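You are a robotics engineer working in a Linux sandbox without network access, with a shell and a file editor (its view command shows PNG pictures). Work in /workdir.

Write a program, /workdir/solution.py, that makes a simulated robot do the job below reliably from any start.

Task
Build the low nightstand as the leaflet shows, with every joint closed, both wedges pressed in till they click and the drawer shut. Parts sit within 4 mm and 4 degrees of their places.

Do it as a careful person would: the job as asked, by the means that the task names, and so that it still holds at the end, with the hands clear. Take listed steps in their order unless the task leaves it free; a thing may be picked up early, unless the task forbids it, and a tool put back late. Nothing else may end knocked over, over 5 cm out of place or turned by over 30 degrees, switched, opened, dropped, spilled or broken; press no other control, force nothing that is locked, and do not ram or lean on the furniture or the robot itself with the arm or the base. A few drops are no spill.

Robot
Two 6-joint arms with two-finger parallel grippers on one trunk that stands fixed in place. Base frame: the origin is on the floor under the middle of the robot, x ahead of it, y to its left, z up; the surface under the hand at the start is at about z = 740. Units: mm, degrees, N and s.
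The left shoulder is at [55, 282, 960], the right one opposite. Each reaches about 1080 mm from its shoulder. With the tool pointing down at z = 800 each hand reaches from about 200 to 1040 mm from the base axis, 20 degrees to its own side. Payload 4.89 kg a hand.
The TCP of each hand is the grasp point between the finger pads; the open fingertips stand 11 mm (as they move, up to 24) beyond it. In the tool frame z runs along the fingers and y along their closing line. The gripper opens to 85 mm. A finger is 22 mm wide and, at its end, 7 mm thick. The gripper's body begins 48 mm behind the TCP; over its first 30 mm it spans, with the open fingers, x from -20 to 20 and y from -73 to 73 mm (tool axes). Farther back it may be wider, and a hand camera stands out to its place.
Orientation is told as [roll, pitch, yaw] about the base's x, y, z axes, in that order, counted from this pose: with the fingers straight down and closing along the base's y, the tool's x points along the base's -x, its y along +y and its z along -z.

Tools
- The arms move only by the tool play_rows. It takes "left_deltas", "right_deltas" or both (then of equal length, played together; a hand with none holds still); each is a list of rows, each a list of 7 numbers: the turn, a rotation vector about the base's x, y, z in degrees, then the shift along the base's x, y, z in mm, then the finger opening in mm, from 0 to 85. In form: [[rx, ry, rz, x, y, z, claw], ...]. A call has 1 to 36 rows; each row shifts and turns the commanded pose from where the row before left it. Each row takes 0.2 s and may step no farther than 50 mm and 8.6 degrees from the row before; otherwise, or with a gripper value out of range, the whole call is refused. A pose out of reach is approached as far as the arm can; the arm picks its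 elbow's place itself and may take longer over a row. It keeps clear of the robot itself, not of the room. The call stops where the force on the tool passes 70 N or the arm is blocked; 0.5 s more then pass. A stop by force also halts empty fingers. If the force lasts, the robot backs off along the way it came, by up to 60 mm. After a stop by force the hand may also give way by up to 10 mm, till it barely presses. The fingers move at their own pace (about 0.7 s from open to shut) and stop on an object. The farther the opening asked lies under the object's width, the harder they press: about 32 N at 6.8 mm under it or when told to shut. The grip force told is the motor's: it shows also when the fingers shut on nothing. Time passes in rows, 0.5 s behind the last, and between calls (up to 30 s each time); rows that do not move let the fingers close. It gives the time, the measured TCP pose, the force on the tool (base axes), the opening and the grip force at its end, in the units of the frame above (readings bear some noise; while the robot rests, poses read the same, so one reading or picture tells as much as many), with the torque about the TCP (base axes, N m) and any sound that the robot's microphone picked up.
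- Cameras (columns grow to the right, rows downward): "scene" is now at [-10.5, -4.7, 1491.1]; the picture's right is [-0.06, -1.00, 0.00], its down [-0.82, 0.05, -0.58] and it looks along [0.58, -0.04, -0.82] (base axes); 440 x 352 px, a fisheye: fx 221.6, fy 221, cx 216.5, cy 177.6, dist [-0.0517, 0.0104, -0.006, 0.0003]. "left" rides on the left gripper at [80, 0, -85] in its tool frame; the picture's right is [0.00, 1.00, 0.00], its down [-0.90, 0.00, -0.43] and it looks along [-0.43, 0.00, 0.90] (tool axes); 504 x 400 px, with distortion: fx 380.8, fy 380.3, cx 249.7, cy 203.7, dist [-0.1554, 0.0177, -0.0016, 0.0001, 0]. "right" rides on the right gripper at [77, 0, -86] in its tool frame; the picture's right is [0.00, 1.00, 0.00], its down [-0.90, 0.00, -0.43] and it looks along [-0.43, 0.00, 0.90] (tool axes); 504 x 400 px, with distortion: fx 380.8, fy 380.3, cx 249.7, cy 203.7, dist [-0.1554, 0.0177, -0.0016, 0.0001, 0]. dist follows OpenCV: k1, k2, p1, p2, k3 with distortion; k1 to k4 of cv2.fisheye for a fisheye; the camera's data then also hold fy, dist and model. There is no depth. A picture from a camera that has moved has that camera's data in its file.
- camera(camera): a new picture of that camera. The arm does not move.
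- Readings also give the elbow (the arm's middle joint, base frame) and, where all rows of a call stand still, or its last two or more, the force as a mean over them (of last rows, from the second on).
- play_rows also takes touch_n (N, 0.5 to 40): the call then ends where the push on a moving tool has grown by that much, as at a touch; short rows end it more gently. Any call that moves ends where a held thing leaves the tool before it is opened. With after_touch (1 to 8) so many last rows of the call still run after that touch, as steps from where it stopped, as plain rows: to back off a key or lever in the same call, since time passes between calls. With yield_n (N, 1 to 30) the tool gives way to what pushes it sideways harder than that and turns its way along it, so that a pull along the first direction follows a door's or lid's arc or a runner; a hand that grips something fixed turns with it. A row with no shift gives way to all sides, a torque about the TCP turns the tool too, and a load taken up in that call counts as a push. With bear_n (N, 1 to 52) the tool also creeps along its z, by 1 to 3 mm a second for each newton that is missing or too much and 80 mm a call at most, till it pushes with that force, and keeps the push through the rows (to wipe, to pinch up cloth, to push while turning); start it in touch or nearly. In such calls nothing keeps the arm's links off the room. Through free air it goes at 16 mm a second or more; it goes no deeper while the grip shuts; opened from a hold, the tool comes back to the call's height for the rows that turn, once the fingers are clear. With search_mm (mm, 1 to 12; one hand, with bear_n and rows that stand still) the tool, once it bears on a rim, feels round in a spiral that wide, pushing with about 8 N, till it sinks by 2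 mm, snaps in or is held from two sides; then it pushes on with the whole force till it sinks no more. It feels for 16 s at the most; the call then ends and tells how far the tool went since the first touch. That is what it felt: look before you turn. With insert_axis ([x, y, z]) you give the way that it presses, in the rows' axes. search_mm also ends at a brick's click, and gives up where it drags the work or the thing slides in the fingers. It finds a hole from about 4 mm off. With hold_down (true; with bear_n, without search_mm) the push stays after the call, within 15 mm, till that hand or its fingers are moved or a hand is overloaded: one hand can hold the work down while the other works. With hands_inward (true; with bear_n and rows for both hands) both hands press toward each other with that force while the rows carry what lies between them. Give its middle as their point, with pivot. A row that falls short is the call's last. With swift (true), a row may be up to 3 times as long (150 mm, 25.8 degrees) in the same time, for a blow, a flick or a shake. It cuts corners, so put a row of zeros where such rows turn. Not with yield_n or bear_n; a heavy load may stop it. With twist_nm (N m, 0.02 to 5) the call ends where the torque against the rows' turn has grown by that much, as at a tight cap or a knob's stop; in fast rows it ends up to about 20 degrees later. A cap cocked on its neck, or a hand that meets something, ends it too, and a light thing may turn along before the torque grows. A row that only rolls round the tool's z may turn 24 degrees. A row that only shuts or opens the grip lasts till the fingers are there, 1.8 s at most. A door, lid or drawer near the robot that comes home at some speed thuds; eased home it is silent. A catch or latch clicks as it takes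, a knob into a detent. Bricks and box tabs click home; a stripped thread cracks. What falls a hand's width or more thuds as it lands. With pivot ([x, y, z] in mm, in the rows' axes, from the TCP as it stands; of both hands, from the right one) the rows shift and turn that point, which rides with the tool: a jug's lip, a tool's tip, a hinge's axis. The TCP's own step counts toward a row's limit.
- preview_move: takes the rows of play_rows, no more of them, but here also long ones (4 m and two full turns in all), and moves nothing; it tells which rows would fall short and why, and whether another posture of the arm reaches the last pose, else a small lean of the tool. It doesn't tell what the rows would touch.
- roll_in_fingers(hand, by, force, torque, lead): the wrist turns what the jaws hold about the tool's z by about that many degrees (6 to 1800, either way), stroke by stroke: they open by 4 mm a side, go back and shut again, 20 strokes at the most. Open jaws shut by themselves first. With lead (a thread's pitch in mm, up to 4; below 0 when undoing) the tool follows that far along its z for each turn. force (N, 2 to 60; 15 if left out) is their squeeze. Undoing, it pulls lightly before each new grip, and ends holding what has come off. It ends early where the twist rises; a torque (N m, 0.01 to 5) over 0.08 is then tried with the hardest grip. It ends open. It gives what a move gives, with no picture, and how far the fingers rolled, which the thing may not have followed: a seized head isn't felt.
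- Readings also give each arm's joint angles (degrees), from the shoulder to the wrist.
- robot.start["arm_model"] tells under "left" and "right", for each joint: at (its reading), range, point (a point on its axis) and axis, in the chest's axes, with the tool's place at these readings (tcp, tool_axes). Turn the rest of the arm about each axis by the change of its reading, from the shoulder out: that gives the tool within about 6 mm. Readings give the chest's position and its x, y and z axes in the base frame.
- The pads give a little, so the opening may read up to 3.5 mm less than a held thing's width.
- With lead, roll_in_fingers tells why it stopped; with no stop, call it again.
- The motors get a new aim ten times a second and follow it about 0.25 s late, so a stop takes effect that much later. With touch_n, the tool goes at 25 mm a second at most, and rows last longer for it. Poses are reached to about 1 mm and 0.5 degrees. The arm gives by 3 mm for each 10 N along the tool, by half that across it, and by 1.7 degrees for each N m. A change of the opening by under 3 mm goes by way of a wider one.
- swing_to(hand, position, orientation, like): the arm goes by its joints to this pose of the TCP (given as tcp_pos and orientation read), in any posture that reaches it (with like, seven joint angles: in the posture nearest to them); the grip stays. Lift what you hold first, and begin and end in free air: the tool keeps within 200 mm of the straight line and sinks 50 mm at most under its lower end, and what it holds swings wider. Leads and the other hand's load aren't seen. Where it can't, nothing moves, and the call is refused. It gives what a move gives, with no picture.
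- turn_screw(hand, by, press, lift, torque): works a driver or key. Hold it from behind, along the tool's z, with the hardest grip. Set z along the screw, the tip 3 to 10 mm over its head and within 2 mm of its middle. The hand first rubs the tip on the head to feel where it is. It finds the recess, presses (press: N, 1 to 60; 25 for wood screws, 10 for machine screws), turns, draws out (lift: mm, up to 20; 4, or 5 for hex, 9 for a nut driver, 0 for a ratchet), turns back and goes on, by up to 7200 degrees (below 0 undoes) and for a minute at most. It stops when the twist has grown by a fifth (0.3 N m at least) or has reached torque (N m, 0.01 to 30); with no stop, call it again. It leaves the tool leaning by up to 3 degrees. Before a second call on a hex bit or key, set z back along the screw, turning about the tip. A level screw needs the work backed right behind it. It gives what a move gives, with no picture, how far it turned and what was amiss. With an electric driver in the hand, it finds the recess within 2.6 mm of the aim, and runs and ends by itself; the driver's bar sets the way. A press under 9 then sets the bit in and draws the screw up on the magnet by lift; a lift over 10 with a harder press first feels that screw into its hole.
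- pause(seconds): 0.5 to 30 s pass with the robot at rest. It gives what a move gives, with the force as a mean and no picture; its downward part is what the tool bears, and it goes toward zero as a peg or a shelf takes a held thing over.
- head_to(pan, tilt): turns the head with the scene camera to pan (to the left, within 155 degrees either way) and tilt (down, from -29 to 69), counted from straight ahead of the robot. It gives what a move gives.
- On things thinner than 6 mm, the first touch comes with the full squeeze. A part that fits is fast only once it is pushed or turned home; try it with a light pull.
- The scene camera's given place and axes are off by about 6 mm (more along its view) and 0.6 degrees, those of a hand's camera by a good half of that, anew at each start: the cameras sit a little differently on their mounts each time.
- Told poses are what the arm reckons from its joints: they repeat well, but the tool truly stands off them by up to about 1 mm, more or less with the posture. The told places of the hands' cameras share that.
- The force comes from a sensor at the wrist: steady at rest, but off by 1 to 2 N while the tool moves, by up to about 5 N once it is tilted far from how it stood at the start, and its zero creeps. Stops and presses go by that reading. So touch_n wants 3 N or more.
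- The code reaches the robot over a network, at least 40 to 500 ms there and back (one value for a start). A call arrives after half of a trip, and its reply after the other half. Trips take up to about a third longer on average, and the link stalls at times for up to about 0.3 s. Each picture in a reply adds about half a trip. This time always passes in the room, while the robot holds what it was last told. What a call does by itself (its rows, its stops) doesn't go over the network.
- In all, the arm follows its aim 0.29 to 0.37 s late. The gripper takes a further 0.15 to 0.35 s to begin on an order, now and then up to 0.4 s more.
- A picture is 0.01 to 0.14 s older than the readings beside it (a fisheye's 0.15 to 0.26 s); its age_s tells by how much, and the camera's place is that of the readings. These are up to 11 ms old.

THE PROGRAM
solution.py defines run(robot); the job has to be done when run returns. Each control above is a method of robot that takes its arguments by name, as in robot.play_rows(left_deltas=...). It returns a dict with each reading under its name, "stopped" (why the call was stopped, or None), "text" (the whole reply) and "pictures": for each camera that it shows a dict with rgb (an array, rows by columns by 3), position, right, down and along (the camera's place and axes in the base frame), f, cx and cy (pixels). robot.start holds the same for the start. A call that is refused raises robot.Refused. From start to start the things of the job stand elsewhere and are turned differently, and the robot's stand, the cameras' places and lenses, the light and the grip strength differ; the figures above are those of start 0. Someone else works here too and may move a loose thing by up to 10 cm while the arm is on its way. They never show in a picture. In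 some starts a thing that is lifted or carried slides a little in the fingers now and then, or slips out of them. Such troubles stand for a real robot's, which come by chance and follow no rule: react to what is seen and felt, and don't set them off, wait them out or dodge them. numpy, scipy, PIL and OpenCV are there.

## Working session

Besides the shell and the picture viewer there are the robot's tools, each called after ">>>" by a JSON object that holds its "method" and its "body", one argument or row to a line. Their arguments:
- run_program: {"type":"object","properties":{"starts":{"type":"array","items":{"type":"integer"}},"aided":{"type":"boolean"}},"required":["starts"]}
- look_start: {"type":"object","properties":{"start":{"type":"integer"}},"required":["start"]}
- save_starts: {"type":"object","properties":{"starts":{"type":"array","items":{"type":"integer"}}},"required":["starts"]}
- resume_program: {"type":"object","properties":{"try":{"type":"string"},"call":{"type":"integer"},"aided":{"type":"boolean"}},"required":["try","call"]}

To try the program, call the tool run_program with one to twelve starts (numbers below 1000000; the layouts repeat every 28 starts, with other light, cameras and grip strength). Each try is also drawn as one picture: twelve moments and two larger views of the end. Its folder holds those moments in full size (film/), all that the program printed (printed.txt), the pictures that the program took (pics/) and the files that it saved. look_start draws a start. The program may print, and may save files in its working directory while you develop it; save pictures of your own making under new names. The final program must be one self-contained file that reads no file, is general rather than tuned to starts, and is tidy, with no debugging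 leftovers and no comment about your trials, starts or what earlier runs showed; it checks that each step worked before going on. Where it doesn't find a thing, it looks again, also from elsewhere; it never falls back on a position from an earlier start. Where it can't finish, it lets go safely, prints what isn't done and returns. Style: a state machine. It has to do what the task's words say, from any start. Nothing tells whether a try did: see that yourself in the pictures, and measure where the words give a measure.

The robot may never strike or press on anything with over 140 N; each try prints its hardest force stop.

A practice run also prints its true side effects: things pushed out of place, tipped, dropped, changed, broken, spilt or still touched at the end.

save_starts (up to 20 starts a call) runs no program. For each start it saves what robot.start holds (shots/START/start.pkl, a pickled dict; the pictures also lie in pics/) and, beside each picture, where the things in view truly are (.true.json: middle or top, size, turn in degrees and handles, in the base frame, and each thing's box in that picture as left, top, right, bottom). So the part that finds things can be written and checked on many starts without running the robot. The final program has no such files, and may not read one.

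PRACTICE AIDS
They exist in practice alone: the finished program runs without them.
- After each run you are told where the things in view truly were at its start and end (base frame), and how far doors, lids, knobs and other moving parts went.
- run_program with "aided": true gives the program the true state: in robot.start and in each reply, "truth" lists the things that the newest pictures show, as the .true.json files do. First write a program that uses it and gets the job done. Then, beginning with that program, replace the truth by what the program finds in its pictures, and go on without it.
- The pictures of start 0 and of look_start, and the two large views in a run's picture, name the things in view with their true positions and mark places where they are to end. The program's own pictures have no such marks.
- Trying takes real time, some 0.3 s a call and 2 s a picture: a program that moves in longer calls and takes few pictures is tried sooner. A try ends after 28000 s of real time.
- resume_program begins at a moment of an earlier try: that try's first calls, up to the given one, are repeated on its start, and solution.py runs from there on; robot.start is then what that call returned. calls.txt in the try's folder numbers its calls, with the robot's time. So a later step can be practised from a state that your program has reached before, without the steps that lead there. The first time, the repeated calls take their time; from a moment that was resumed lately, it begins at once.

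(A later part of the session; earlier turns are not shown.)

```bash
cd /workdir; cat src/b_parts.py src/f_finding.py src/g_grasps.py
```

```text
# ---------------------------------------------------------------------------
# The parts, each in the axes of the finished nightstand: x to its back, y to its left, z up
# ---------------------------------------------------------------------------
BASE = Shape([(-125, 125, -150, 150, 0, 38)],
             [(102, 118, 123, 143, 3, 38), (102, 118, -143, -123, 3, 38), (-95, 125, -116, 116, 0, 16)])
POST = Shape([(-15, 15, -17, 17, 0, 270), (-8, 8, -10, 10, -34, 298)],
             [(-4.4, 4.4, 10, 17, 0, 270), (-2.3, 2.3, -10, 10, 282, 298)])
BOARD = Shape([(-4, 4, -121.5, 121.5, 0, 90)])
ARM_SOLIDS = [(-216, 15, -17, 17, 0, 28), (-216, -15.2, -17, -1, -80, 0), (-211, -20, -1, 27, -10, 0),
              (-215, -20, -1, 33, -80, -73), (-215, -20, -1, 17.5, -73, -60)]
ARM_CUTS = [(-8.2, 8.2, -10.3, 10.3, 0, 28), (-140, -60, 9, 17, 0, 28)]
RIGHT_ARM = Shape(ARM_SOLIDS, ARM_CUTS)
LEFT_ARM = Shape(mirrored(ARM_SOLIDS), mirrored(ARM_CUTS))
WEDGE = Tapered(6, 2.8, 19, 34)
PANEL = Shape([(-114.5, 114.5, -114.5, 114.5, 0, 14), (-37, 37, 114.5, 122.5, 0, 14), (-37, 37, -122.5, -114.5, 0, 14)])
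DRAWER = Shape([(-18, 0, -150, 150, 0, 99.5), (0, 195, -112.8, 112.8, 0, 52)], [(0, 187, -104.5, 104.5, 5, 52)])
WEDGE_BLOCK = Shape([(-20, 20, -60, 60, 0, 20)])
PANEL_SLOT = 75.0
RACK = Shape([(-70, 70, -100, 100, 0, 27)],
             [(-70, 70, y - 4.5, y + 4.5, 6, 27) for y in (-75, -25, 25)] + [(-70, 70, PANEL_SLOT - 7.5, PANEL_SLOT + 7.5, 6, 27)])
TABLE_Z = 740.0
TABLE = Shape([(690, 1400, -740, 553, TABLE_Z - 60, TABLE_Z)])
BACKDROP = Shape([(1175, 1400, -740, -100, TABLE_Z, 1150), (1350, 1400, -900, 900, TABLE_Z, 1800)])


class Thing:
    """Something on the table, or in a hand, or seated in the base (its carrier)."""

    def __init__(self, name, shape, pose):
        self.name, self.shape, self.local, self.carrier = name, shape, pose, None
        self.rested = None                   # where it lay before it was picked up
        self.clamped = self.held_width = 0   # the width between the faces that are gripped, and the opening read

    @property
    def pose(self):
        return self.local if self.carrier is None else self.carrier.pose @ self.local

    @pose.setter
    def pose(self, pose):
        self.local = pose if self.carrier is None else inv(self.carrier.pose) @ pose

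    @property
    def middle(self):
        return place(self.pose, self.shape.middle)

    @property
    def corners(self):
        return place(self.pose, self.shape.corners)

    def strayed(self, pose):
        """How far the corner has moved that has moved most since the thing had this pose."""
        return norm(self.corners - place(pose, self.shape.corners), axis=1).max()

    def pass_to(self, carrier):
        pose = self.pose
        self.carrier = carrier
        self.pose = pose


# ---------------------------------------------------------------------------
# Finding the parts
# ---------------------------------------------------------------------------
OVERVIEWS = {   # where the hand cameras look: target, distance, elevation, azimuth
    "left": [((850, -60, 760), 360, 45, -20), ((880, 50, 770), 430, 55, -65), ((900, 150, 790), 430, 65, -10),
             ((900, 200, 800), 420, 40, -20), ((880, 380, 780), 400, 55, 65), ((920, 400, 780), 450, 65, 0)],
    "right": [((940, -110, 760), 450, 62, 15), ((900, -200, 760), 380, 55, 70), ((920, -350, 760), 430, 70, 0),
              ((920, -560, 760), 450, 68, 0), ((900, -480, 760), 380, 55, -70), ((920, -380, 760), 360, 35, -10)]}
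UNSEEN = Shape([(700, 1200, -740, 553, TABLE_Z, 850), (770, 1030, 130, 370, TABLE_Z, 985)])
MIDDLE_ZONE, RIGHT_ZONE, LEFT_ZONE = ((880, -100), 190), ((930, -470), 240), ((910, 270), 240)
KIT = [   # name, shape, how it is laid out, how high above the table, and where it is looked for first
    ("wedge block", WEDGE_BLOCK, np.eye(3), 0, MIDDLE_ZONE),
    ("left side arm", LEFT_ARM, turn(Y * 90) @ turn(Z * -90), 0, RIGHT_ZONE),
    ("right side arm", RIGHT_ARM, turn(Y * 90) @ turn(Z * 90), 0, RIGHT_ZONE),
    *[("post", POST, turn(Y * -90) @ turn(Z * 180), 0, RIGHT_ZONE)] * 2,
    ("top panel", PANEL, turn(X * 90) @ turn(Z * -90), 6, LEFT_ZONE),
    ("drawer", DRAWER, turn(Z * -90), 0, LEFT_ZONE),
    *[("back board", BOARD, turn(Z * 90), 6, LEFT_ZONE)] * 3]
WEDGE_SLOTS = shift(0, 30, 8), shift(0, -30, 8)
SOME_YAWS, ALL_YAWS = np.arange(-40, 41, 2), np.arange(0, 360, 3)


class Lost(Trouble):
    """A thing is not where it was thought to be."""

    def __init__(self, thing):
        super().__init__(thing)
        self.thing = thing

    def __str__(self):
        return f"the {self.thing.name} is not where it was"


def looking_at(hand, target, distance, elevation, azimuth):
    """The tool pose from which the hand's camera looks at the target."""
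    tool = tool_at((0, 0, 0), 64.5 - elevation, azimuth)
    camera = tool @ hand.mount
    return moved(tool, np.array(target) - distance * camera[:3, 2] - camera[:3, 3])


def vantages(hand, target, distances, elevations=(12, 32, 52, 72)):
    """Free tool poses from which the hand's camera looks at the target."""
    outward = np.degrees(np.arctan2(*(target - hand.arm.shoulder * hand.arm.mirror)[1::-1]))
    tools = np.array([looking_at(hand, target, distance, elevation, outward + azimuth)
                      for distance in distances for elevation in elevations for azimuth in range(-90, 91, 30)])
    return tools[hand.space().tool_clearance(tools) >= SAFE_GAP]


def look_into(question, hands, good_enough, most, distances=(210, 300, 420)):
    """Takes views from where they tell most, till the question's doubt is small enough or they add little."""
    views = []
    choices = [(hand, tool) for hand in hands if not hand.load for tool in vantages(hand, question.points.mean(0), distances)]
    while choices and len(views) < most and question.doubt() > good_enough:
        doubts = np.array([question.doubt(hand.view_from(tool)) for hand, tool in choices])
        best = int(np.argmin(doubts * [1 + gap(tool, hand.pose)[0] / 5000 for hand, tool in choices]))
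        if doubts[best] > 0.9 * question.doubt():
            break
        hand, tool = choices.pop(best)
        try:
            if hand.other in hands:
                hand.other.park()
            hand.travel(tool)
        except NoWay:
            continue
        views.append(hand.look())
        question.add(views[-1])
    return views


def confirm(views, thing, spread, guesses=(), enough=1.0):
    """Fits a thing to the views, which must show it."""
    before, held = thing.pose, isinstance(thing.carrier, Hand)
    count, share = refit(views, thing, spread, views[0].hand.bench.things, guesses, enough)
    if share < SHOWN and count >= FEW_POINTS or count < FEW_POINTS and not held:
        thing.pose = before
        raise Lost(thing)


def is_level(thing):
    """Whether a thing lies on a level surface."""
    heights = thing.corners[:, 2]
    return np.sum(heights < heights.min() + 0.7) >= 4


def confirm_all(views, spreads):
    """Fits several things to the views together."""
    things, before = views[0].hand.bench.things, {thing: thing.local for thing in spreads}
    fit(views, spreads, things, (6, 4, 3, 2, 1.5))
    for thing, spread in spreads.items():
        count, share = support(views, [thing], things)
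        if share < WELL_SHOWN and count >= FEW_POINTS:
            thing.local = before[thing]
            confirm(views, thing, spread)
    fit(views, spreads, things)


def recognise(views, thing, others, zone, rests, yaws, spread=RESTING):
    """Searches the views for a thing that lies within the zone (middle, reach) in one of the ways (rotation,
    height of the surface). Gives it the best pose found, and tells whether that shows well enough."""
    shape, (middle, reach) = thing.shape, zone
    grid = np.array([(middle[0] + x * reach, middle[1] + y * reach, TABLE_Z) for x in (-0.7, 0, 0.7) for y in (-0.7, 0, 0.7)])
    views = [view for view in views if view.sees(grid, []).sum() > 2]
    if not views:
        return False
    plan = Plan(views, middle, reach + norm(shape.high - shape.low) / 2 + 4, others)
    best, before = (0.0, None), thing.pose
    things = others + [thing] + [other for other in views[0].hand.bench.things if other.carrier is thing]
    for rotation, surface in rests:
        for _, pose in plan.candidates(shape, rotation, surface, yaws, 4):
            thing.pose = pose
            fit(views, {thing: spread}, things, (5, 3, 2, 1.5))
            count, share = support(views, [thing], things)
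            if share > SHOWN and count * (share - 0.45) > best[0] and not intrudes(thing, others):
                best = count * (share - 0.45), thing.pose
    thing.pose = before if best[1] is None else best[1]
    return best[1] is not None


def overview(bench):
    views = []
    for hand in [hand for hand in bench.hands if not hand.load]:
        for aim in OVERVIEWS[hand.side]:
            try:
                hand.travel(looking_at(hand, *aim), 85)
            except NoWay:
                continue
            views.append(hand.look())
        hand.park()
    return views


def survey(bench):
    """Looks over the table, finds the kit on it, and learns from the base how the cameras sit."""
    bench.things = [Thing("unseen things", UNSEEN, np.eye(4))]
    views = overview(bench)
    bench.base = base = Thing("base", BASE, np.eye(4))
    views.sort(key=lambda view: norm(view.project(np.array([*MIDDLE_ZONE[0], TABLE_Z]))[0] - view.centre))
    if not any(recognise([view], base, [], MIDDLE_ZONE, [(np.eye(3), TABLE_Z)], SOME_YAWS) for view in views[:4]):
        raise Trouble("the base is not to be seen")
    things = [base]
    fit([view for view in views if view.sees(base.middle[None], [])[0]], {base: RESTING}, things, (12, 9, 6, 4, 3, 2), True)
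    fit(views, {}, [], (1,))
    for name, shape, rotation, height, zone in KIT:
        thing = Thing(name, shape, np.eye(4))
        if not (recognise(views, thing, things, zone, [(rotation, TABLE_Z + height)], SOME_YAWS)
                or recognise_anywhere(views, thing, things)):
            raise Trouble(f"a {name} is not to be seen")
        things.append(thing)
    block, panel = [next(thing for thing in things if thing.shape is shape) for shape in (WEDGE_BLOCK, PANEL)]
    things += [Thing("wedge", WEDGE, block.pose @ slot) for slot in WEDGE_SLOTS]
    things.append(Thing("rack", RACK, shift(*panel.middle[:2], TABLE_Z) @ spin(Z, heading(panel.pose @ spin(Z, 90)))
                        @ shift(y=-PANEL_SLOT)))
    fit(views, dict.fromkeys(things, RESTING), things, calibrate=True)
    bench.things = things


def ways_to_lie(thing, others, zone):
    """The (rotation, surface) ways in which a thing may lie within the zone."""
    if thing.shape is BASE:
        return [(np.eye(3), TABLE_Z)]
    surfaces = [TABLE_Z] + [TABLE_Z + BASE.high[2] for other in others if other.shape is BASE
                            and norm(other.middle[:2] - zone[0]) < zone[1] + 150]
    return [(rotation, surface) for rotation, _ in thing.shape.rests for surface in surfaces]


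def recognise_anywhere(views, thing, others):
    zones = [((x, y), 170) for x in (850, 1100) for y in range(-580, 500, 330)]
    return any(recognise(views, thing, others, zone, ways_to_lie(thing, others, zone), ALL_YAWS) for zone in zones)


def look_around(bench, zone, others, count, taken=()):
    """Further views of a zone of the table, from as different sides as can be."""
    (x, y), reach = zone
    steps = np.linspace(-reach, reach, 7)
    grid = np.array([(x + dx, y + dy, TABLE_Z + 15) for dx in steps for dy in steps])
    screens, views = [(thing.shape, thing.pose) for thing in others], list(taken)
    choices = [(hand, tool, hand.view_from(tool)) for hand in bench.hands if not hand.load
               for tool in vantages(hand, np.array([x, y, TABLE_Z]), (340, 440), (40, 58, 76))]
    seen = {view: view.sees(grid, screens) for view in views + [choice[2] for choice in choices]}

    def gain(choice):
        unlike = min([norm(choice[2].pose[:3, 2] - view.pose[:3, 2]) for view in views] + [0.6])
        return (seen[choice[2]] / (1 + sum(seen[view] for view in views))).sum() * (0.3 + unlike)

    while choices and len(views) < len(taken) + count:
        hand, tool, _ = choices.pop(int(np.argmax([gain(choice) for choice in choices])))
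        try:
            hand.other.park()
            hand.travel(tool, 85)
        except NoWay:
            continue
        views.append(hand.look())
        seen[views[-1]] = views[-1].sees(grid, screens)
    return views


def find_again(bench, thing, reach):
    """Looks for a thing about where it was last, and then all over the table."""
    known = bench.things
    others = [other for other in known if thing not in (other, other.carrier)]
    (x, y, _), size = thing.middle, norm(thing.shape.high - thing.shape.low) / 2
    rested = thing.pose if thing.rested is None else thing.rested
    lowest = place(rested, thing.shape.corners)[:, 2].min()
    top = max(place(rested @ inv(thing.pose), t.corners)[:, 2].max() for t in known if t not in others)
    unseen = Shape([(x - reach - size, x + reach + size, y - reach - size, y + reach + size, TABLE_Z, top + 10)])
    zone, bench.things = ((x, y), reach), others + [Thing("unseen things", unseen, np.eye(4))]
    try:
        views = look_around(bench, ((x, y), reach + size / 2), others, 3)
        if not recognise(views, thing, others, zone, [(rested[:3, :3], lowest)], SOME_YAWS):
            views = look_around(bench, ((x, y), reach + size), others, 2, views)
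            if not (recognise(views, thing, others, zone, ways_to_lie(thing, others, zone), ALL_YAWS)
                    or recognise_anywhere(views + overview(bench), thing, others)):
                raise Lost(thing)
        thing.rested = None
    finally:
        bench.things = known


def survey_base(bench, spread):
    """Finds the base and its posts from two sides."""
    base = bench.base
    posts = [thing for thing in bench.things if thing.carrier is base and thing.shape is POST]
    views = look_into(Question({base: spread}, bench.things, base.corners), bench.hands, 0, 2, (380, 470))
    if not views:
        raise Lost(base)
    confirm(views, base, spread)
    fit(views, {base: SETTLED, **dict.fromkeys(posts, SEATED)}, bench.things)


# ---------------------------------------------------------------------------
# Grasps
# ---------------------------------------------------------------------------
DENSITY = 7.3e-6      # N/mm3
PAD_TWIST = 230.0     # N mm that the whole pads hold about their closing line
BACK_OFF, LIFT = 66.0, 40.0
FINGER_GAP = 8.0      # the least that the fingers are opened beyond a part's width


class Grasps:
    """Tool poses in a part's frame, from clamps: (closing axis, box whose two faces the pads press)."""

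    def __init__(self, shape, clamps, spacing, farthest=65.0, least_cover=0.3):
        self.shape, self.clamps = shape, [(axis, np.sort(np.reshape(box, (3, 2)))) for axis, box in clamps]
        found = [self._from_clamp(*clamp, spacing, farthest, least_cover) for clamp in self.clamps]
        self.poses, self.widths, self.covers, self.twists = [np.concatenate(column) for column in zip(*found)]
        self.margins = np.full(len(self.poses), 2.5)

    def _contacts(self, poses, axis, box):
        """The share of the pads that lies on a clamp, and a vector that, dotted with the upward direction
        in the part's frame, gives the share of their hold that the part's weight takes up by twisting."""
        tip = tip_reach(np.ptp(box[axis]))
        pad = np.array([(x * PAD_WIDTH, 0, tip - z * PAD_LENGTH, 1)
                        for x in np.linspace(-0.42, 0.42, 6) for z in np.linspace(0.04, 0.96, 13)])
        points = (poses @ pad.T)[:, :3]
        touching = ((points > box[:, :1]) & (points < box[:, 1:])).all(1, keepdims=True) + 1e-6
        covers, centres = touching.mean((1, 2)), (points * touching).sum(2) / touching.sum(2)
        moments = np.cross(poses[:, :3, 1], self.shape.centroid - centres) * DENSITY * self.shape.volume
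        return covers, moments / (PAD_TWIST * np.sqrt(np.maximum(covers, 0.1)))[:, None]

    def _from_clamp(self, axis, box, spacing, farthest, least_cover):
        width = float(np.ptp(box[axis]))
        b, c = np.delete(np.eye(3), axis, 0)
        grid = [np.unique(np.clip(middle + np.arange(-20, 21) * step, low + 3, high - 3))
                for middle, step, (low, high) in zip(self.shape.centroid, spacing, box)]
        grid[axis] = [box[axis].mean()]
        spots = np.array(list(itertools.product(*grid)))
        spots = spots[norm(np.delete(spots - self.shape.centroid, axis, 1), axis=1) <= farthest]
        poses = np.array([frame(np.column_stack([np.cross(y, z), y, z]), spot - (tip_reach(width) - 9) * z)
                          for z in [np.cos(a) * b + np.sin(a) * c for a in np.radians(np.arange(0, 360, 15))]
                          for y in (np.cross(b, c), np.cross(c, b)) for spot in spots])
        covers, twists = self._contacts(poses, axis, box)
        keep = covers >= least_cover
        part = Solids.of(self.shape, np.eye(4))
        for spare, back, least in ((1, 0, 0.0), (FINGER_GAP, 0, 2.0), (FINGER_GAP, 20, 2.0), (FINGER_GAP, 45, 2.0)):
            tools = poses[keep] @ shift(z=-back)
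            hand, camera = [Solids.of(shape, tools) for shape in (hand_shape(round(width + spare)), CAMERA_SHAPE)]
            keep[keep] = (hand.clearance(part, 3) >= least) & (camera.clearance(part, 8) >= 6)
        return poses[keep], np.full(keep.sum(), width), covers[keep], twists[keep]

    def with_held(self, part):
        """These grasps and, as the last, the very one in which the part is held."""
        pose, extended = inv(part.local)[None], copy.copy(self)
        contacts = [self._contacts(pose, axis, box) for axis, box in self.clamps if abs(pose[0, axis, 1]) > 0.7]
        covers, twists = max(contacts, key=lambda contact: contact[0][0])
        for name, last in zip(("poses", "widths", "covers", "twists", "margins"),
                              (pose, [part.clamped], covers, twists, [0.0])):
            setattr(extended, name, np.concatenate([getattr(self, name), last]))
        return extended

    @property
    def flaws(self):
        """The cost that each grasp has wherever it is used."""
        return 2 * (1 - self.covers) + np.minimum(norm(self.twists, axis=1), 1) ** 2

    def reach_costs(self, arm, chosen, poses):
        """The joint angles and a cost for each of the part's poses and each chosen grasp, whatever is in the way."""
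        joints, slack = arm.joints((poses[:, None] @ self.poses[chosen]).reshape(-1, 4, 4))
        slack, strain = slack.reshape(len(poses), -1), np.abs(poses[:, 2, :3] @ self.twists[chosen].T)
        margins = self.margins[chosen]
        costs = np.maximum(14 - slack, 0) / 7 + 2 * strain ** 2
        costs[(slack < margins - 1) | (strain > 0.9 - 0.1 * margins)] = np.inf
        return joints.reshape(len(poses), -1, 6), costs

    def costs(self, arm, among, poses, obstacles):
        """For each grasp among those marked, the cost of holding the part so at all of the poses and of
        letting go at the first; infinite where that cannot be done."""
        chosen, out = np.flatnonzero(among), np.full(len(among), np.inf)
        if not len(chosen):
            return out
        joints, costs = self.reach_costs(arm, chosen, np.array(poses))
        backed, slack = arm.joints(poses[0] @ self.poses[chosen] @ shift(z=-BACK_OFF))
        joints, costs = np.concatenate([joints, backed[None]]), costs.max(0)
        costs[(slack < 0) | (np.ptp(joints, axis=0).max(1) > 90)] = np.inf
        for width, (stage, at) in itertools.product(np.unique(self.widths[chosen]), enumerate(joints)):
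            rows = np.flatnonzero(np.isfinite(costs) & (self.widths[chosen] == width))
            if len(rows):
                gaps = Space(arm, obstacles, width + FINGER_GAP * (stage in (0, len(poses)))).clearance(at[rows], 10)
                if stage < len(poses):
                    own = Solids.joined(arm.links(at[rows])).clearance(Solids.of(self.shape, poses[stage]), 15)
                    gaps = np.minimum(gaps, own - 5)
                costs[rows] += np.where(gaps < self.margins[chosen[rows]], np.inf, (10 - gaps) ** 2 / 50 / (1 + stage))
        out[chosen] = costs
        return out


ARM_CLAMPS = [(1, (-60, 15, -17, 17, 0, 28)), (1, (-140, -60, -17, 9, 0, 28)), (1, (-216, -140, -17, 17, 0, 28)),
              (2, (-211, -20, -1, 17, -10, 28))]


@functools.lru_cache(None)
def grasps_of(shape):
    if shape is POST:
        return Grasps(shape, [(axis, (-15, 15, -17, 17, 0, 270)) for axis in (0, 1)], (6, 7, 12), 75, 0.4)
    if shape is BOARD:
        return Grasps(shape, [(0, shape.boxes[0])], (1, 12, 9), 115)
    if shape in (RIGHT_ARM, LEFT_ARM):
        axes, boxes = zip(*ARM_CLAMPS)
        return Grasps(shape, list(zip(axes, boxes if shape is RIGHT_ARM else mirrored(boxes))), (6, 3, 3), 62)
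    if shape is WEDGE:
        return Grasps(shape, [(axis, (-3, 3, -9.5, 9.5, 0, 34)) for axis in (0, 1)], (9, 6, 3), least_cover=0.12)
    if shape is PANEL:
        return Grasps(shape, [(2, shape.boxes[0])], (10, 15, 1), 116, 0.8)
    return Grasps(shape, [(0, (-18, 0, -150, 150, 0, 99.5))], (1, 8, 6), 60, 0.8)
```

```bash
cd /workdir; cat src/c_vision.py
```

```text
# ---------------------------------------------------------------------------
# Seeing: the edges of known shapes are fitted to the pictures
# ---------------------------------------------------------------------------
WAYS = 8   # the directions of edges that are told apart


def edge_strengths(tones):
    """For each of the directions, how strongly each pixel shows an edge that runs so."""
    gx, gy = cv2.Sobel(tones, -1, 1, 0) / 8, cv2.Sobel(tones, -1, 0, 1) / 8
    xx, xy, yy = (gx * gx).sum(2), (gx * gy).sum(2), (gy * gy).sum(2)
    angles = np.arange(WAYS, dtype=np.float32)[:, None, None] * np.float32(2 * np.pi / WAYS)
    mean, swing = (xx + yy) / 2 + 1e-8, (xx - yy) / 2 * np.cos(angles) + xy * np.sin(angles)
    return np.maximum(np.sqrt(np.abs(mean - swing)) - np.sqrt(np.abs(mean + swing)), 0)


def way_of(directions):
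    return np.round(np.arctan2(directions[:, 1], directions[:, 0]) / np.pi * WAYS).astype(int) % WAYS


class View:
    """A picture, the lens that took it and where that stood."""

    def __init__(self, picture, hand=None):
        axes = np.column_stack([picture["right"], picture["down"], picture["along"]])
        self.told = frame(Rotation.from_matrix(axes).as_matrix(), picture["position"])
        self.hand, self.own_error = hand, np.zeros(6)
        self.pose = self.told @ small_move(hand.mount_error) if hand else self.told
        self.focal = np.array([picture["f"], picture.get("fy", picture["f"])])
        self.centre = np.array([picture["cx"], picture["cy"]])
        self.dist = np.array(picture["dist"], float)
        self.fisheye = picture.get("model") == "fisheye"
        self.rgb = np.asarray(picture["rgb"])
        self.size = np.array(self.rgb.shape[1::-1])
        logs = np.log(cv2.GaussianBlur(self.rgb.astype(np.float32), (0, 0), 0.6) + 40)
        self.tones = np.dstack([logs.mean(2), 1.2 * (logs[..., 0] - logs[..., 2]),
                                1.2 * (logs[..., 1] - logs.mean(2))]).astype(np.float32)
        self.screens, self.maps = [], {}

    def from_pose(self, pose):
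        """The same lens standing elsewhere."""
        view = copy.copy(self)
        view.pose = pose
        return view

    def project(self, points):
        """Pixels of points in the base frame, and which of them fall in the picture."""
        q = (points - self.pose[:3, 3]) @ self.pose[:3, :3]
        depth = np.maximum(q[..., 2], 1e-3)
        x, y = q[..., 0] / depth, q[..., 1] / depth
        r2 = x * x + y * y
        if self.fisheye:
            r = np.sqrt(r2) + 1e-9
            angle = np.arctan(r)
            scale = angle * np.polyval([*self.dist[::-1], 1], angle * angle) / r
            flat, fair = np.stack([x * scale, y * scale], -1), r2 < 6
        else:
            k1, k2, p1, p2, k3 = self.dist
            fair, r2 = r2 < 1.3, np.minimum(r2, 1.3)
            scale = 1 + r2 * (k1 + r2 * (k2 + r2 * k3))
            flat = np.stack([x * scale + 2 * p1 * x * y + p2 * (r2 + 2 * x * x),
                             y * scale + 2 * p2 * x * y + p1 * (r2 + 2 * y * y)], -1)
        pixels = flat * self.focal + self.centre
        return pixels, fair & (q[..., 2] > 20) & (pixels > 3).all(-1) & (pixels < self.size - 4).all(-1)

    def sees(self, points, things):
        """Which points are in the picture and not behind a hand or one of the (shape, pose) things."""
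        seen = self.project(points)[1]
        for shape, pose in itertools.chain(things, self.screens):
            if seen.any():
                back = inv(pose)
                seen[seen] = ~shape.hides(place(back, self.pose[:3, 3]), place(back, points[seen]))
        return seen

    def across(self, points, directions):
        """Pixels of edge points, the edges' normals in the picture, and which edges show their length."""
        pixels = self.project(points)[0]
        along = self.project(points + directions)[0] - pixels
        length = norm(along, axis=-1) + 1e-9
        head_on = length * norm(points - self.pose[:3, 3], axis=-1) / self.focal[0] < 0.3
        return pixels, np.stack([-along[..., 1], along[..., 0]], -1) / length[..., None], ~head_on

    def edge_maps(self, blur):
        """For each direction a picture of how well an edge that runs so shows within so many pixels."""
        if blur not in self.maps:
            self.maps[blur] = np.array([cv2.blur(cv2.dilate((255 * edges / (edges + 0.02)).astype(np.uint8),
                                                            np.ones((blur, blur))), (blur, blur))
                                        for edges in edge_strengths(self.tones)])
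        return self.maps[blur]

    def find_edges(self, pixels, normals, span):
        """The offset along each normal to the likeliest edge within the span, and its strength."""
        steps = np.arange(-span - 1.5, span + 1.6, 0.5)
        sideways = np.stack([normals[:, 1], -normals[:, 0]], -1)
        grid = (pixels[:, None, None] + steps[None, :, None, None] * normals[:, None, None]
                + np.array([-2.0, -1, 0, 1, 2])[None, None, :, None] * sideways[:, None, None])
        grid = grid.reshape(len(pixels), -1, 2).astype(np.float32)
        profile = cv2.remap(self.tones, grid[..., 0], grid[..., 1], cv2.INTER_CUBIC,
                            borderMode=cv2.BORDER_REPLICATE).reshape(len(pixels), len(steps), 5, 3).mean(2)
        slope = norm(profile[:, 4:] - profile[:, :-4], axis=2) / 2
        before, here, after = slope[:, :-2], slope[:, 1:-1], slope[:, 2:]
        offsets = steps[3:-3]
        score = ((here >= before) & (here > after)) * here / (here + 0.05) * np.exp(-(offsets / span) ** 2)
        rows, best = np.arange(len(pixels)), score.argmax(1)
        before, here, after = before[rows, best], here[rows, best], after[rows, best]
        fine = 0.25 * (before - after) / np.minimum(before - 2 * here + after, -1e-9)
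        return offsets[best] + np.clip(fine, -0.25, 0.25), here * (score[rows, best] > 0)


class Outline:
    """The edge points of a thing that a view should show, with their pixels, the edges' normals there,
    and how far each edge moves along its normal for a shift of the point (px/mm)."""

    def __init__(self, view, thing, things):
        pose, shape = thing.pose, thing.shape
        scale = max(shape.distance(place(inv(pose), view.pose[None, :3, 3]))[0], 110) / view.focal[0]
        local, directions, numbers = shape.edge_points(6 * scale, 2 * scale)
        points = place(pose, local)
        pixels, normals, lengthwise = view.across(points, directions @ pose[:3, :3].T)
        keep = view.sees(points, [(t.shape, t.pose) for t in {thing, *things}]) & lengthwise
        self.points, self.pixels, self.normals = points[keep], pixels[keep], normals[keep]
        self.slopes = np.stack([((view.project(self.points + 0.1 * axis)[0] - self.pixels) * self.normals).sum(1)
                                for axis in np.eye(3)], 1) * 10
        self.membership = (numbers[keep, None] == np.unique(numbers[keep])) * 1.0
        self.bluntness = BLUNTNESS * norm(self.slopes, axis=1) @ self.membership / self.membership.sum(0)

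    def weigh(self, slopes, weights):
        """The slopes, transposed and weighted for least squares; the points of one edge share an error."""
        weights = weights / EDGE_NOISE ** 2
        weighted, totals = slopes.T * weights, weights @ self.membership + self.bluntness ** -2
        return weighted - weighted @ self.membership / totals @ (self.membership.T * weights)

    def slopes_in(self, pivot):
        """How far the edges move for a small move of the thing, given in the pivot's frame."""
        turning = np.cross(self.points - pivot[:3, 3], self.slopes) * np.radians(1)
        return np.hstack([self.slopes @ pivot[:3, :3], turning @ pivot[:3, :3]])


class EdgeMatch(Outline):
    """An outline with, for each point, the offset to the edge found near it (px) and a weight."""

    def __init__(self, view, thing, things, span):
        super().__init__(view, thing, things)
        self.offsets = self.weights = np.zeros(0)
        if len(self.points):
            span = max(span, 2 * np.median(self.membership @ self.bluntness))
            self.offsets, strength = view.find_edges(self.pixels, self.normals, span)
            self.weights = (np.clip((strength - 0.008) / 0.04, 0, 1)
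                            * np.clip(1 - (self.offsets / max(1.2 * span, 1.5)) ** 2, 0, 1) ** 2)


def support(views, members, things):
    """How many edge points of the members the views should show, and the share that they do show."""
    matches = [EdgeMatch(view, member, things, 1.5) for view in views for member in members]
    count = sum(len(match.weights) for match in matches)
    return count, sum(match.weights.sum() for match in matches) / max(count, 1)


RESTING = (30, 30, 0.05, 0.01, 0.01, 15)   # how far a thing on a level surface may be from its guess,
SETTLED = (3, 3, 0.05, 0.01, 0.01, 1.5)    # one that has been seen there before,
SEATED = (1.5, 1.5, 1, 0.6, 0.6, 1)        # one in its joint,
ASKEW = (3, 3, 3, 2, 2, 2)                 # one that leans on something,
HELD = (4, 1, 4, 0.5, 5, 0.5)              # one between the pads, in the tool's axes,
UNSURE = (40, 1, 40, 0.5, 10, 0.5)         # and one that may have been moved just before they shut
MOUNT_SPREAD = np.array([5, 5, 5, 0.6, 0.6, 0.6])
VIEW_SPREAD = np.array([0.8, 0.8, 0.8, 0.08, 0.08, 0.08])
EDGE_NOISE, FEW_POINTS = 1.5, 12
BLUNTNESS = 0.4   # mm by which an eased edge may seem to lie beside its place
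SHOWN, FAIRLY_SHOWN, WELL_SHOWN = 0.55, 0.68, 0.75   # shares of its edges that show if a thing is where it should be


def pivot_of(thing):
    """The frame that a thing's leeway is given in."""
    if isinstance(thing.carrier, Hand):
        return thing.carrier.pose @ shift(z=10)
    return frame(thing.carrier and thing.carrier.pose[:3, :3], thing.middle)


def knowledge(view, spreads, things):
    """What a view tells about small moves of the things, whatever its own error: an information matrix."""
    normal = np.zeros((6 * len(spreads) + 6,) * 2)
    for i, thing in enumerate(spreads):
        outline = Outline(view, thing, things)
        slopes = np.zeros((len(outline.points), len(normal)))
        slopes[:, 6 * i:6 * i + 6], slopes[:, -6:] = outline.slopes_in(pivot_of(thing)), outline.slopes_in(view.pose)
        normal += outline.weigh(slopes, np.full(len(slopes), 0.5)) @ slopes
    return normal[:-6, :-6] - normal[:-6, -6:] @ np.linalg.solve(normal[-6:, -6:] + np.diag(VIEW_SPREAD ** -2), normal[-6:, :-6])


class Question:
    """Where points of the first of some things are, as against the nearest of the others if there are any.
    The rows of scales weigh the directions: each is a direction over the error that it tolerates."""

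    def __init__(self, spreads, things, points, scales=np.eye(3)):
        self.spreads, self.things, self.points = spreads, things, np.asarray(points)
        self.known = np.diag(np.concatenate(list(spreads.values())) ** -2.0)
        asked, *others = spreads
        moves = np.zeros((len(points), 3, len(spreads), 6))
        for move, point in zip(moves, self.points):
            nearest = sorted(others, key=lambda other: norm(other.middle - point))[:1]
            for thing, sign in zip([asked, *nearest], (1, -1)):
                axes, lever = pivot_of(thing)[:3, :3], point - pivot_of(thing)[:3, 3]
                move[:, list(spreads).index(thing)] = sign * np.hstack([axes, np.radians(np.cross(axes.T, lever).T)])
        self.moves = (scales @ moves.reshape(len(points), 3, -1)).reshape(-1, len(self.known))

    def add(self, view):
        self.known = self.known + knowledge(view, self.spreads, self.things)

    def doubt(self, view=None):
        """The uncertainty that is left, or would be with a further view, as a share of what is tolerated."""
        known = self.known + (knowledge(view, self.spreads, self.things) if view else 0)
        return float(np.sqrt(np.sum(self.moves @ inv(known) * self.moves) / len(self.points)))


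def fit(views, spreads, things, spans=(4, 3, 2, 1.5, 1.5), calibrate=False):
    """Moves things until their edges lie on those in the views. spreads gives for each of them the
    leeway (mm and degrees) in the axes of its carrier, or else of the room. What a thing carries
    moves with it. With calibrate, the errors of the cameras' mounts are found as well."""
    pivots = {thing: pivot_of(thing) for thing in spreads}
    rests = {thing: inv(pivots[thing]) @ thing.pose for thing in spreads}
    errors = {thing: np.zeros(6) for thing in spreads}
    leeway = dict(spreads)
    for view in views:
        errors[view], leeway[view] = view.own_error, VIEW_SPREAD
        if calibrate:
            errors[view.hand], leeway[view.hand] = view.hand.mount_error.copy(), MOUNT_SPREAD
    columns = {key: np.arange(6) + 6 * i for i, key in enumerate(errors)}
    prior = np.concatenate([1.0 / np.square(leeway[key]) for key in errors])
    for span in spans:
        normal, pull = np.diag(prior), -prior * np.concatenate(list(errors.values()))
        for view, thing in itertools.product(views, spreads):
            for member in [thing] + [t for t in things if t.carrier is thing and t not in spreads]:
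                match = EdgeMatch(view, member, things, span)
                by_camera = -match.slopes_in(view.pose)
                keys = [thing, view] + [view.hand] * calibrate
                slopes = np.hstack([match.slopes_in(pivots[thing]), by_camera] + [by_camera] * calibrate)
                weighted, at = match.weigh(slopes, match.weights), np.concatenate([columns[k] for k in keys])
                normal[np.ix_(at, at)] += weighted @ slopes
                pull[at] += weighted @ match.offsets
        step = np.linalg.solve(normal, pull)
        for key in errors:
            errors[key] += step[columns[key]]
        for thing in spreads:
            thing.pose = pivots[thing] @ small_move(errors[thing]) @ rests[thing]
        for view in views:
            if calibrate:
                view.hand.mount_error = errors[view.hand].copy()
            view.pose = view.told @ small_move(view.hand.mount_error) @ small_move(errors[view])


def likely_poses(views, thing, reach, things):
    """The few poses within the reach (in the axes of the thing's pivot) that lay its outline best on edges."""
    pivot, random, outlines = pivot_of(thing), np.random.default_rng(0), [Outline(view, thing, things) for view in views]
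    slopes = np.vstack([outline.slopes_in(pivot) for outline in outlines])
    if len(slopes) < FEW_POINTS:
        return []
    some, reach = slice(None, None, len(slopes) // 150 + 1), np.maximum(reach, 0.01)
    moves = random.uniform(-1, 1, (4000, 2, 3)) * random.uniform(0, 1, (4000, 2, 3))
    moves = (moves @ thing.pose[:3, :3].T @ pivot[:3, :3]).reshape(-1, 6) * reach
    for blur, kept in ((9, 40), (5, 25), (3, 3)):
        shifts, scores = pivot @ small_move(moves) @ inv(pivot), -0.03 * norm(moves / reach, axis=1)
        for view, outline in zip(views, outlines):
            pixels, inside = view.project(outline.points[some] @ shifts[:, :3, :3].swapaxes(1, 2) + shifts[:, None, :3, 3])
            columns, rows = np.moveaxis(np.where(inside[..., None], pixels + 0.5, 0).astype(int), -1, 0)
            shown = view.edge_maps(blur)[way_of(outline.normals[some, ::-1] * (1, -1)), rows, columns] / 255
            scores += ((shown - 0.35) * inside).sum(1) / len(slopes[some])
        order = np.argsort(-scores)[:900]
        if thing.carrier is None:
            order = order[~intrudes(thing, things, shifts[order] @ thing.pose, 1 + blur)]
        metric = np.linalg.cholesky(slopes.T @ slopes / len(slopes) / blur ** 2 + np.diag((reach / 8) ** -2))
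        best = []
        while len(order) and len(best) < kept:
            best.append(order[0])
            order = order[norm((moves[order] - moves[order[0]]) @ metric, axis=1) > 8 / blur]
        if not best:
            return []
        moves = np.vstack([moves[best], *(moves[best] + random.normal(0, 0.6, (40, len(best), 6)) @ inv(metric))])
    return list(shifts[best] @ thing.pose)


def intrudes(thing, things, poses=None, depth=3):
    """For each of the poses, or else for its own, whether a thing would reach so far into another."""
    others = [Solids.of(other.shape, other.pose) for other in things if thing not in (other, other.carrier)]
    poses = thing.pose[None] if poses is None else poses
    if not others:
        return np.zeros(len(poses), bool)
    return Solids.of(thing.shape, poses).clearance(Solids.joined(others), 1) < -depth


def refit(views, thing, spread, things, guesses=(), enough=1.0):
    """Fits a thing from where it should be and, unless that shows a large enough share of its edges, from the
    guessed poses and from likely ones. Keeps the best fit, and gives the count and the share of its edge points."""
    before, held = thing.pose, isinstance(thing.carrier, Hand)
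    loose, tried = thing.carrier is None and spread[2] < 1, []
    reach = np.array((90, 0, 90, 0, 25, 0) if held else (110, 110, 0, 0, 0, 25) if loose else 3 * np.array(spread))

    def fit_from(pose):
        thing.pose = pose
        tried.append(thing.corners)
        fit(views, {thing: spread}, things, (6, 4, 3, 2, 1.5))
        tried.append(thing.corners)
        count, share = support(views, [thing], things)
        return count * (share - 0.5) - thing.strayed(before) / 25, thing.pose, count, share

    best, start = fit_from(before), before
    for _ in range(3 * (best[3] < enough)):
        thing.pose = start
        for pose in [*guesses, *likely_poses(views, thing, reach, things)]:
            if all(np.abs(place(pose, thing.shape.corners) - corners).max() > 2 for corners in tried):
                rival = fit_from(pose)
                if rival[0] > best[0] + 0.04 * abs(best[0]) + 1 and not (loose and intrudes(thing, things)):
                    best = rival
        thing.pose = best[1]
        if thing.strayed(start) < 8:
            break
        start = best[1]
    return best[2:]


class Plan:
    """What the views show of a level patch of the room, as seen from straight above."""
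    CELL = 2.0

    def __init__(self, views, middle, reach, known):
        self.cells = int(reach / self.CELL)
        steps = np.arange(-self.cells, self.cells + 1) * self.CELL
        self.ground = np.stack(np.meshgrid(middle[0] + steps, middle[1] + steps), -1)
        self.views = [(view, self._open_pixels(view, known), self._woodiness(view)) for view in views]
        self.levels = {}

    @staticmethod
    def _open_pixels(view, known):
        mask = np.ones(view.rgb.shape[:2], np.float32)
        for shape, pose in [(t.shape, t.pose) for t in known] + view.screens:
            for box in shape.boxes:
                corners = place(pose, list(itertools.product(*box)))
                ahead = (corners - view.pose[:3, 3]) @ view.pose[:3, 2] > 15
                if ahead.sum() > 2 and view.project(corners)[1].any():
                    hull = cv2.convexHull(view.project(corners[ahead])[0].clip(-2000, 2000).astype(np.int32))
                    cv2.fillConvexPoly(mask, hull, 0.0)
        return cv2.erode(mask, np.ones((3, 3)))

    @staticmethod
    def _woodiness(view):
        warmth = cv2.GaussianBlur(view.tones[..., 1], (0, 0), 1.0)
        return np.clip((warmth - np.percentile(warmth, 25) - 0.08) / 0.15, 0, 1)

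    def level(self, z):
        """Evidence, in the plane at this height, for an edge of each direction, and lastly for wood."""
        z = round(z)
        if z not in self.levels:
            total, weight = np.zeros((WAYS + 1, *self.ground.shape[:2]), np.float32), 0.0
            for view, open_pixels, wood in self.views:
                pixels, inside = view.project(np.dstack([self.ground, np.full(self.ground.shape[:2], z)]))
                pixels = pixels.astype(np.float32)
                tones, valid, wood = [cv2.remap(image, pixels, None, cv2.INTER_LINEAR)
                                      for image in (view.tones, open_pixels, wood)]
                valid = cv2.erode(valid * inside, np.ones((3, 3)))
                for way, edges in enumerate(edge_strengths(tones)):
                    total[way] += cv2.GaussianBlur(edges / (edges + 0.04), (0, 0), 0.8) * valid
                total[-1] += wood * valid
                weight = weight + valid
            total[:-1] = (total[:-1] + 0.03) / (weight + 0.3)
            total[-1] = (total[-1] + 0.15) / (weight + 0.3)
            self.levels[z] = total
        return self.levels[z]

    def candidates(self, shape, rotation, surface, yaws, count):
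        """The likeliest poses of a shape that rests on the surface so turned, and by one of the yaws."""
        lying = frame(rotation, -rotation @ shape.middle)
        lying[2, 3] += surface - place(lying, shape.corners)[:, 2].min()
        size = norm(shape.high - shape.low)
        points, directions, _ = shape.edge_points(size / 22)
        above = place(inv(lying), [0, 0, 1e5])
        shown = ~shape.hides(above, points + 0.8 * lying[2, :3]) & (np.abs(directions @ lying[2, :3]) < 0.5)
        points, directions = place(lying, points[shown]), directions[shown] @ rotation.T
        tops = place(lying, shape.boxes.mean(2)[:, None] + np.diff(shape.boxes)[:, None, :, 0] * np.array(
            [0.5 * lying[2, :3] + (1 - np.abs(lying[2, :3])) * f for f in np.linspace(-0.4, 0.4, 5)])).reshape(-1, 3)
        margin = int(size / 2 / self.CELL) + 1
        width = 2 * (self.cells - margin) + 1
        found = []
        for yaw in yaws:
            turned = turn(Z * yaw)
            score = np.zeros((width, width), np.float32)
            for group, layers, worth in ((points, way_of(directions @ turned.T), 1.0), (tops, [-1] * len(tops), 0.25)):
                for (x, y, z), layer in zip(group @ turned.T, layers):
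                    i, j = margin + round(y / self.CELL), margin + round(x / self.CELL)
                    score += self.level(z)[layer, i:i + width, j:j + width] * (worth / len(group))
            for _ in range(2):
                i, j = np.unravel_index(score.argmax(), score.shape)
                found.append((score[i, j], frame(turned, (*self.ground[i + margin, j + margin], 0)) @ lying))
                score[max(i - 3, 0):i + 4, max(j - 3, 0):j + 4] = 0
        best = []
        for score, pose in sorted(found, key=lambda entry: -entry[0]):
            if len(best) < count and all(np.abs(place(pose, shape.corners) - place(other, shape.corners)).max() > 14
                                         for _, other in best):
                best.append((score, pose))
        return best
```

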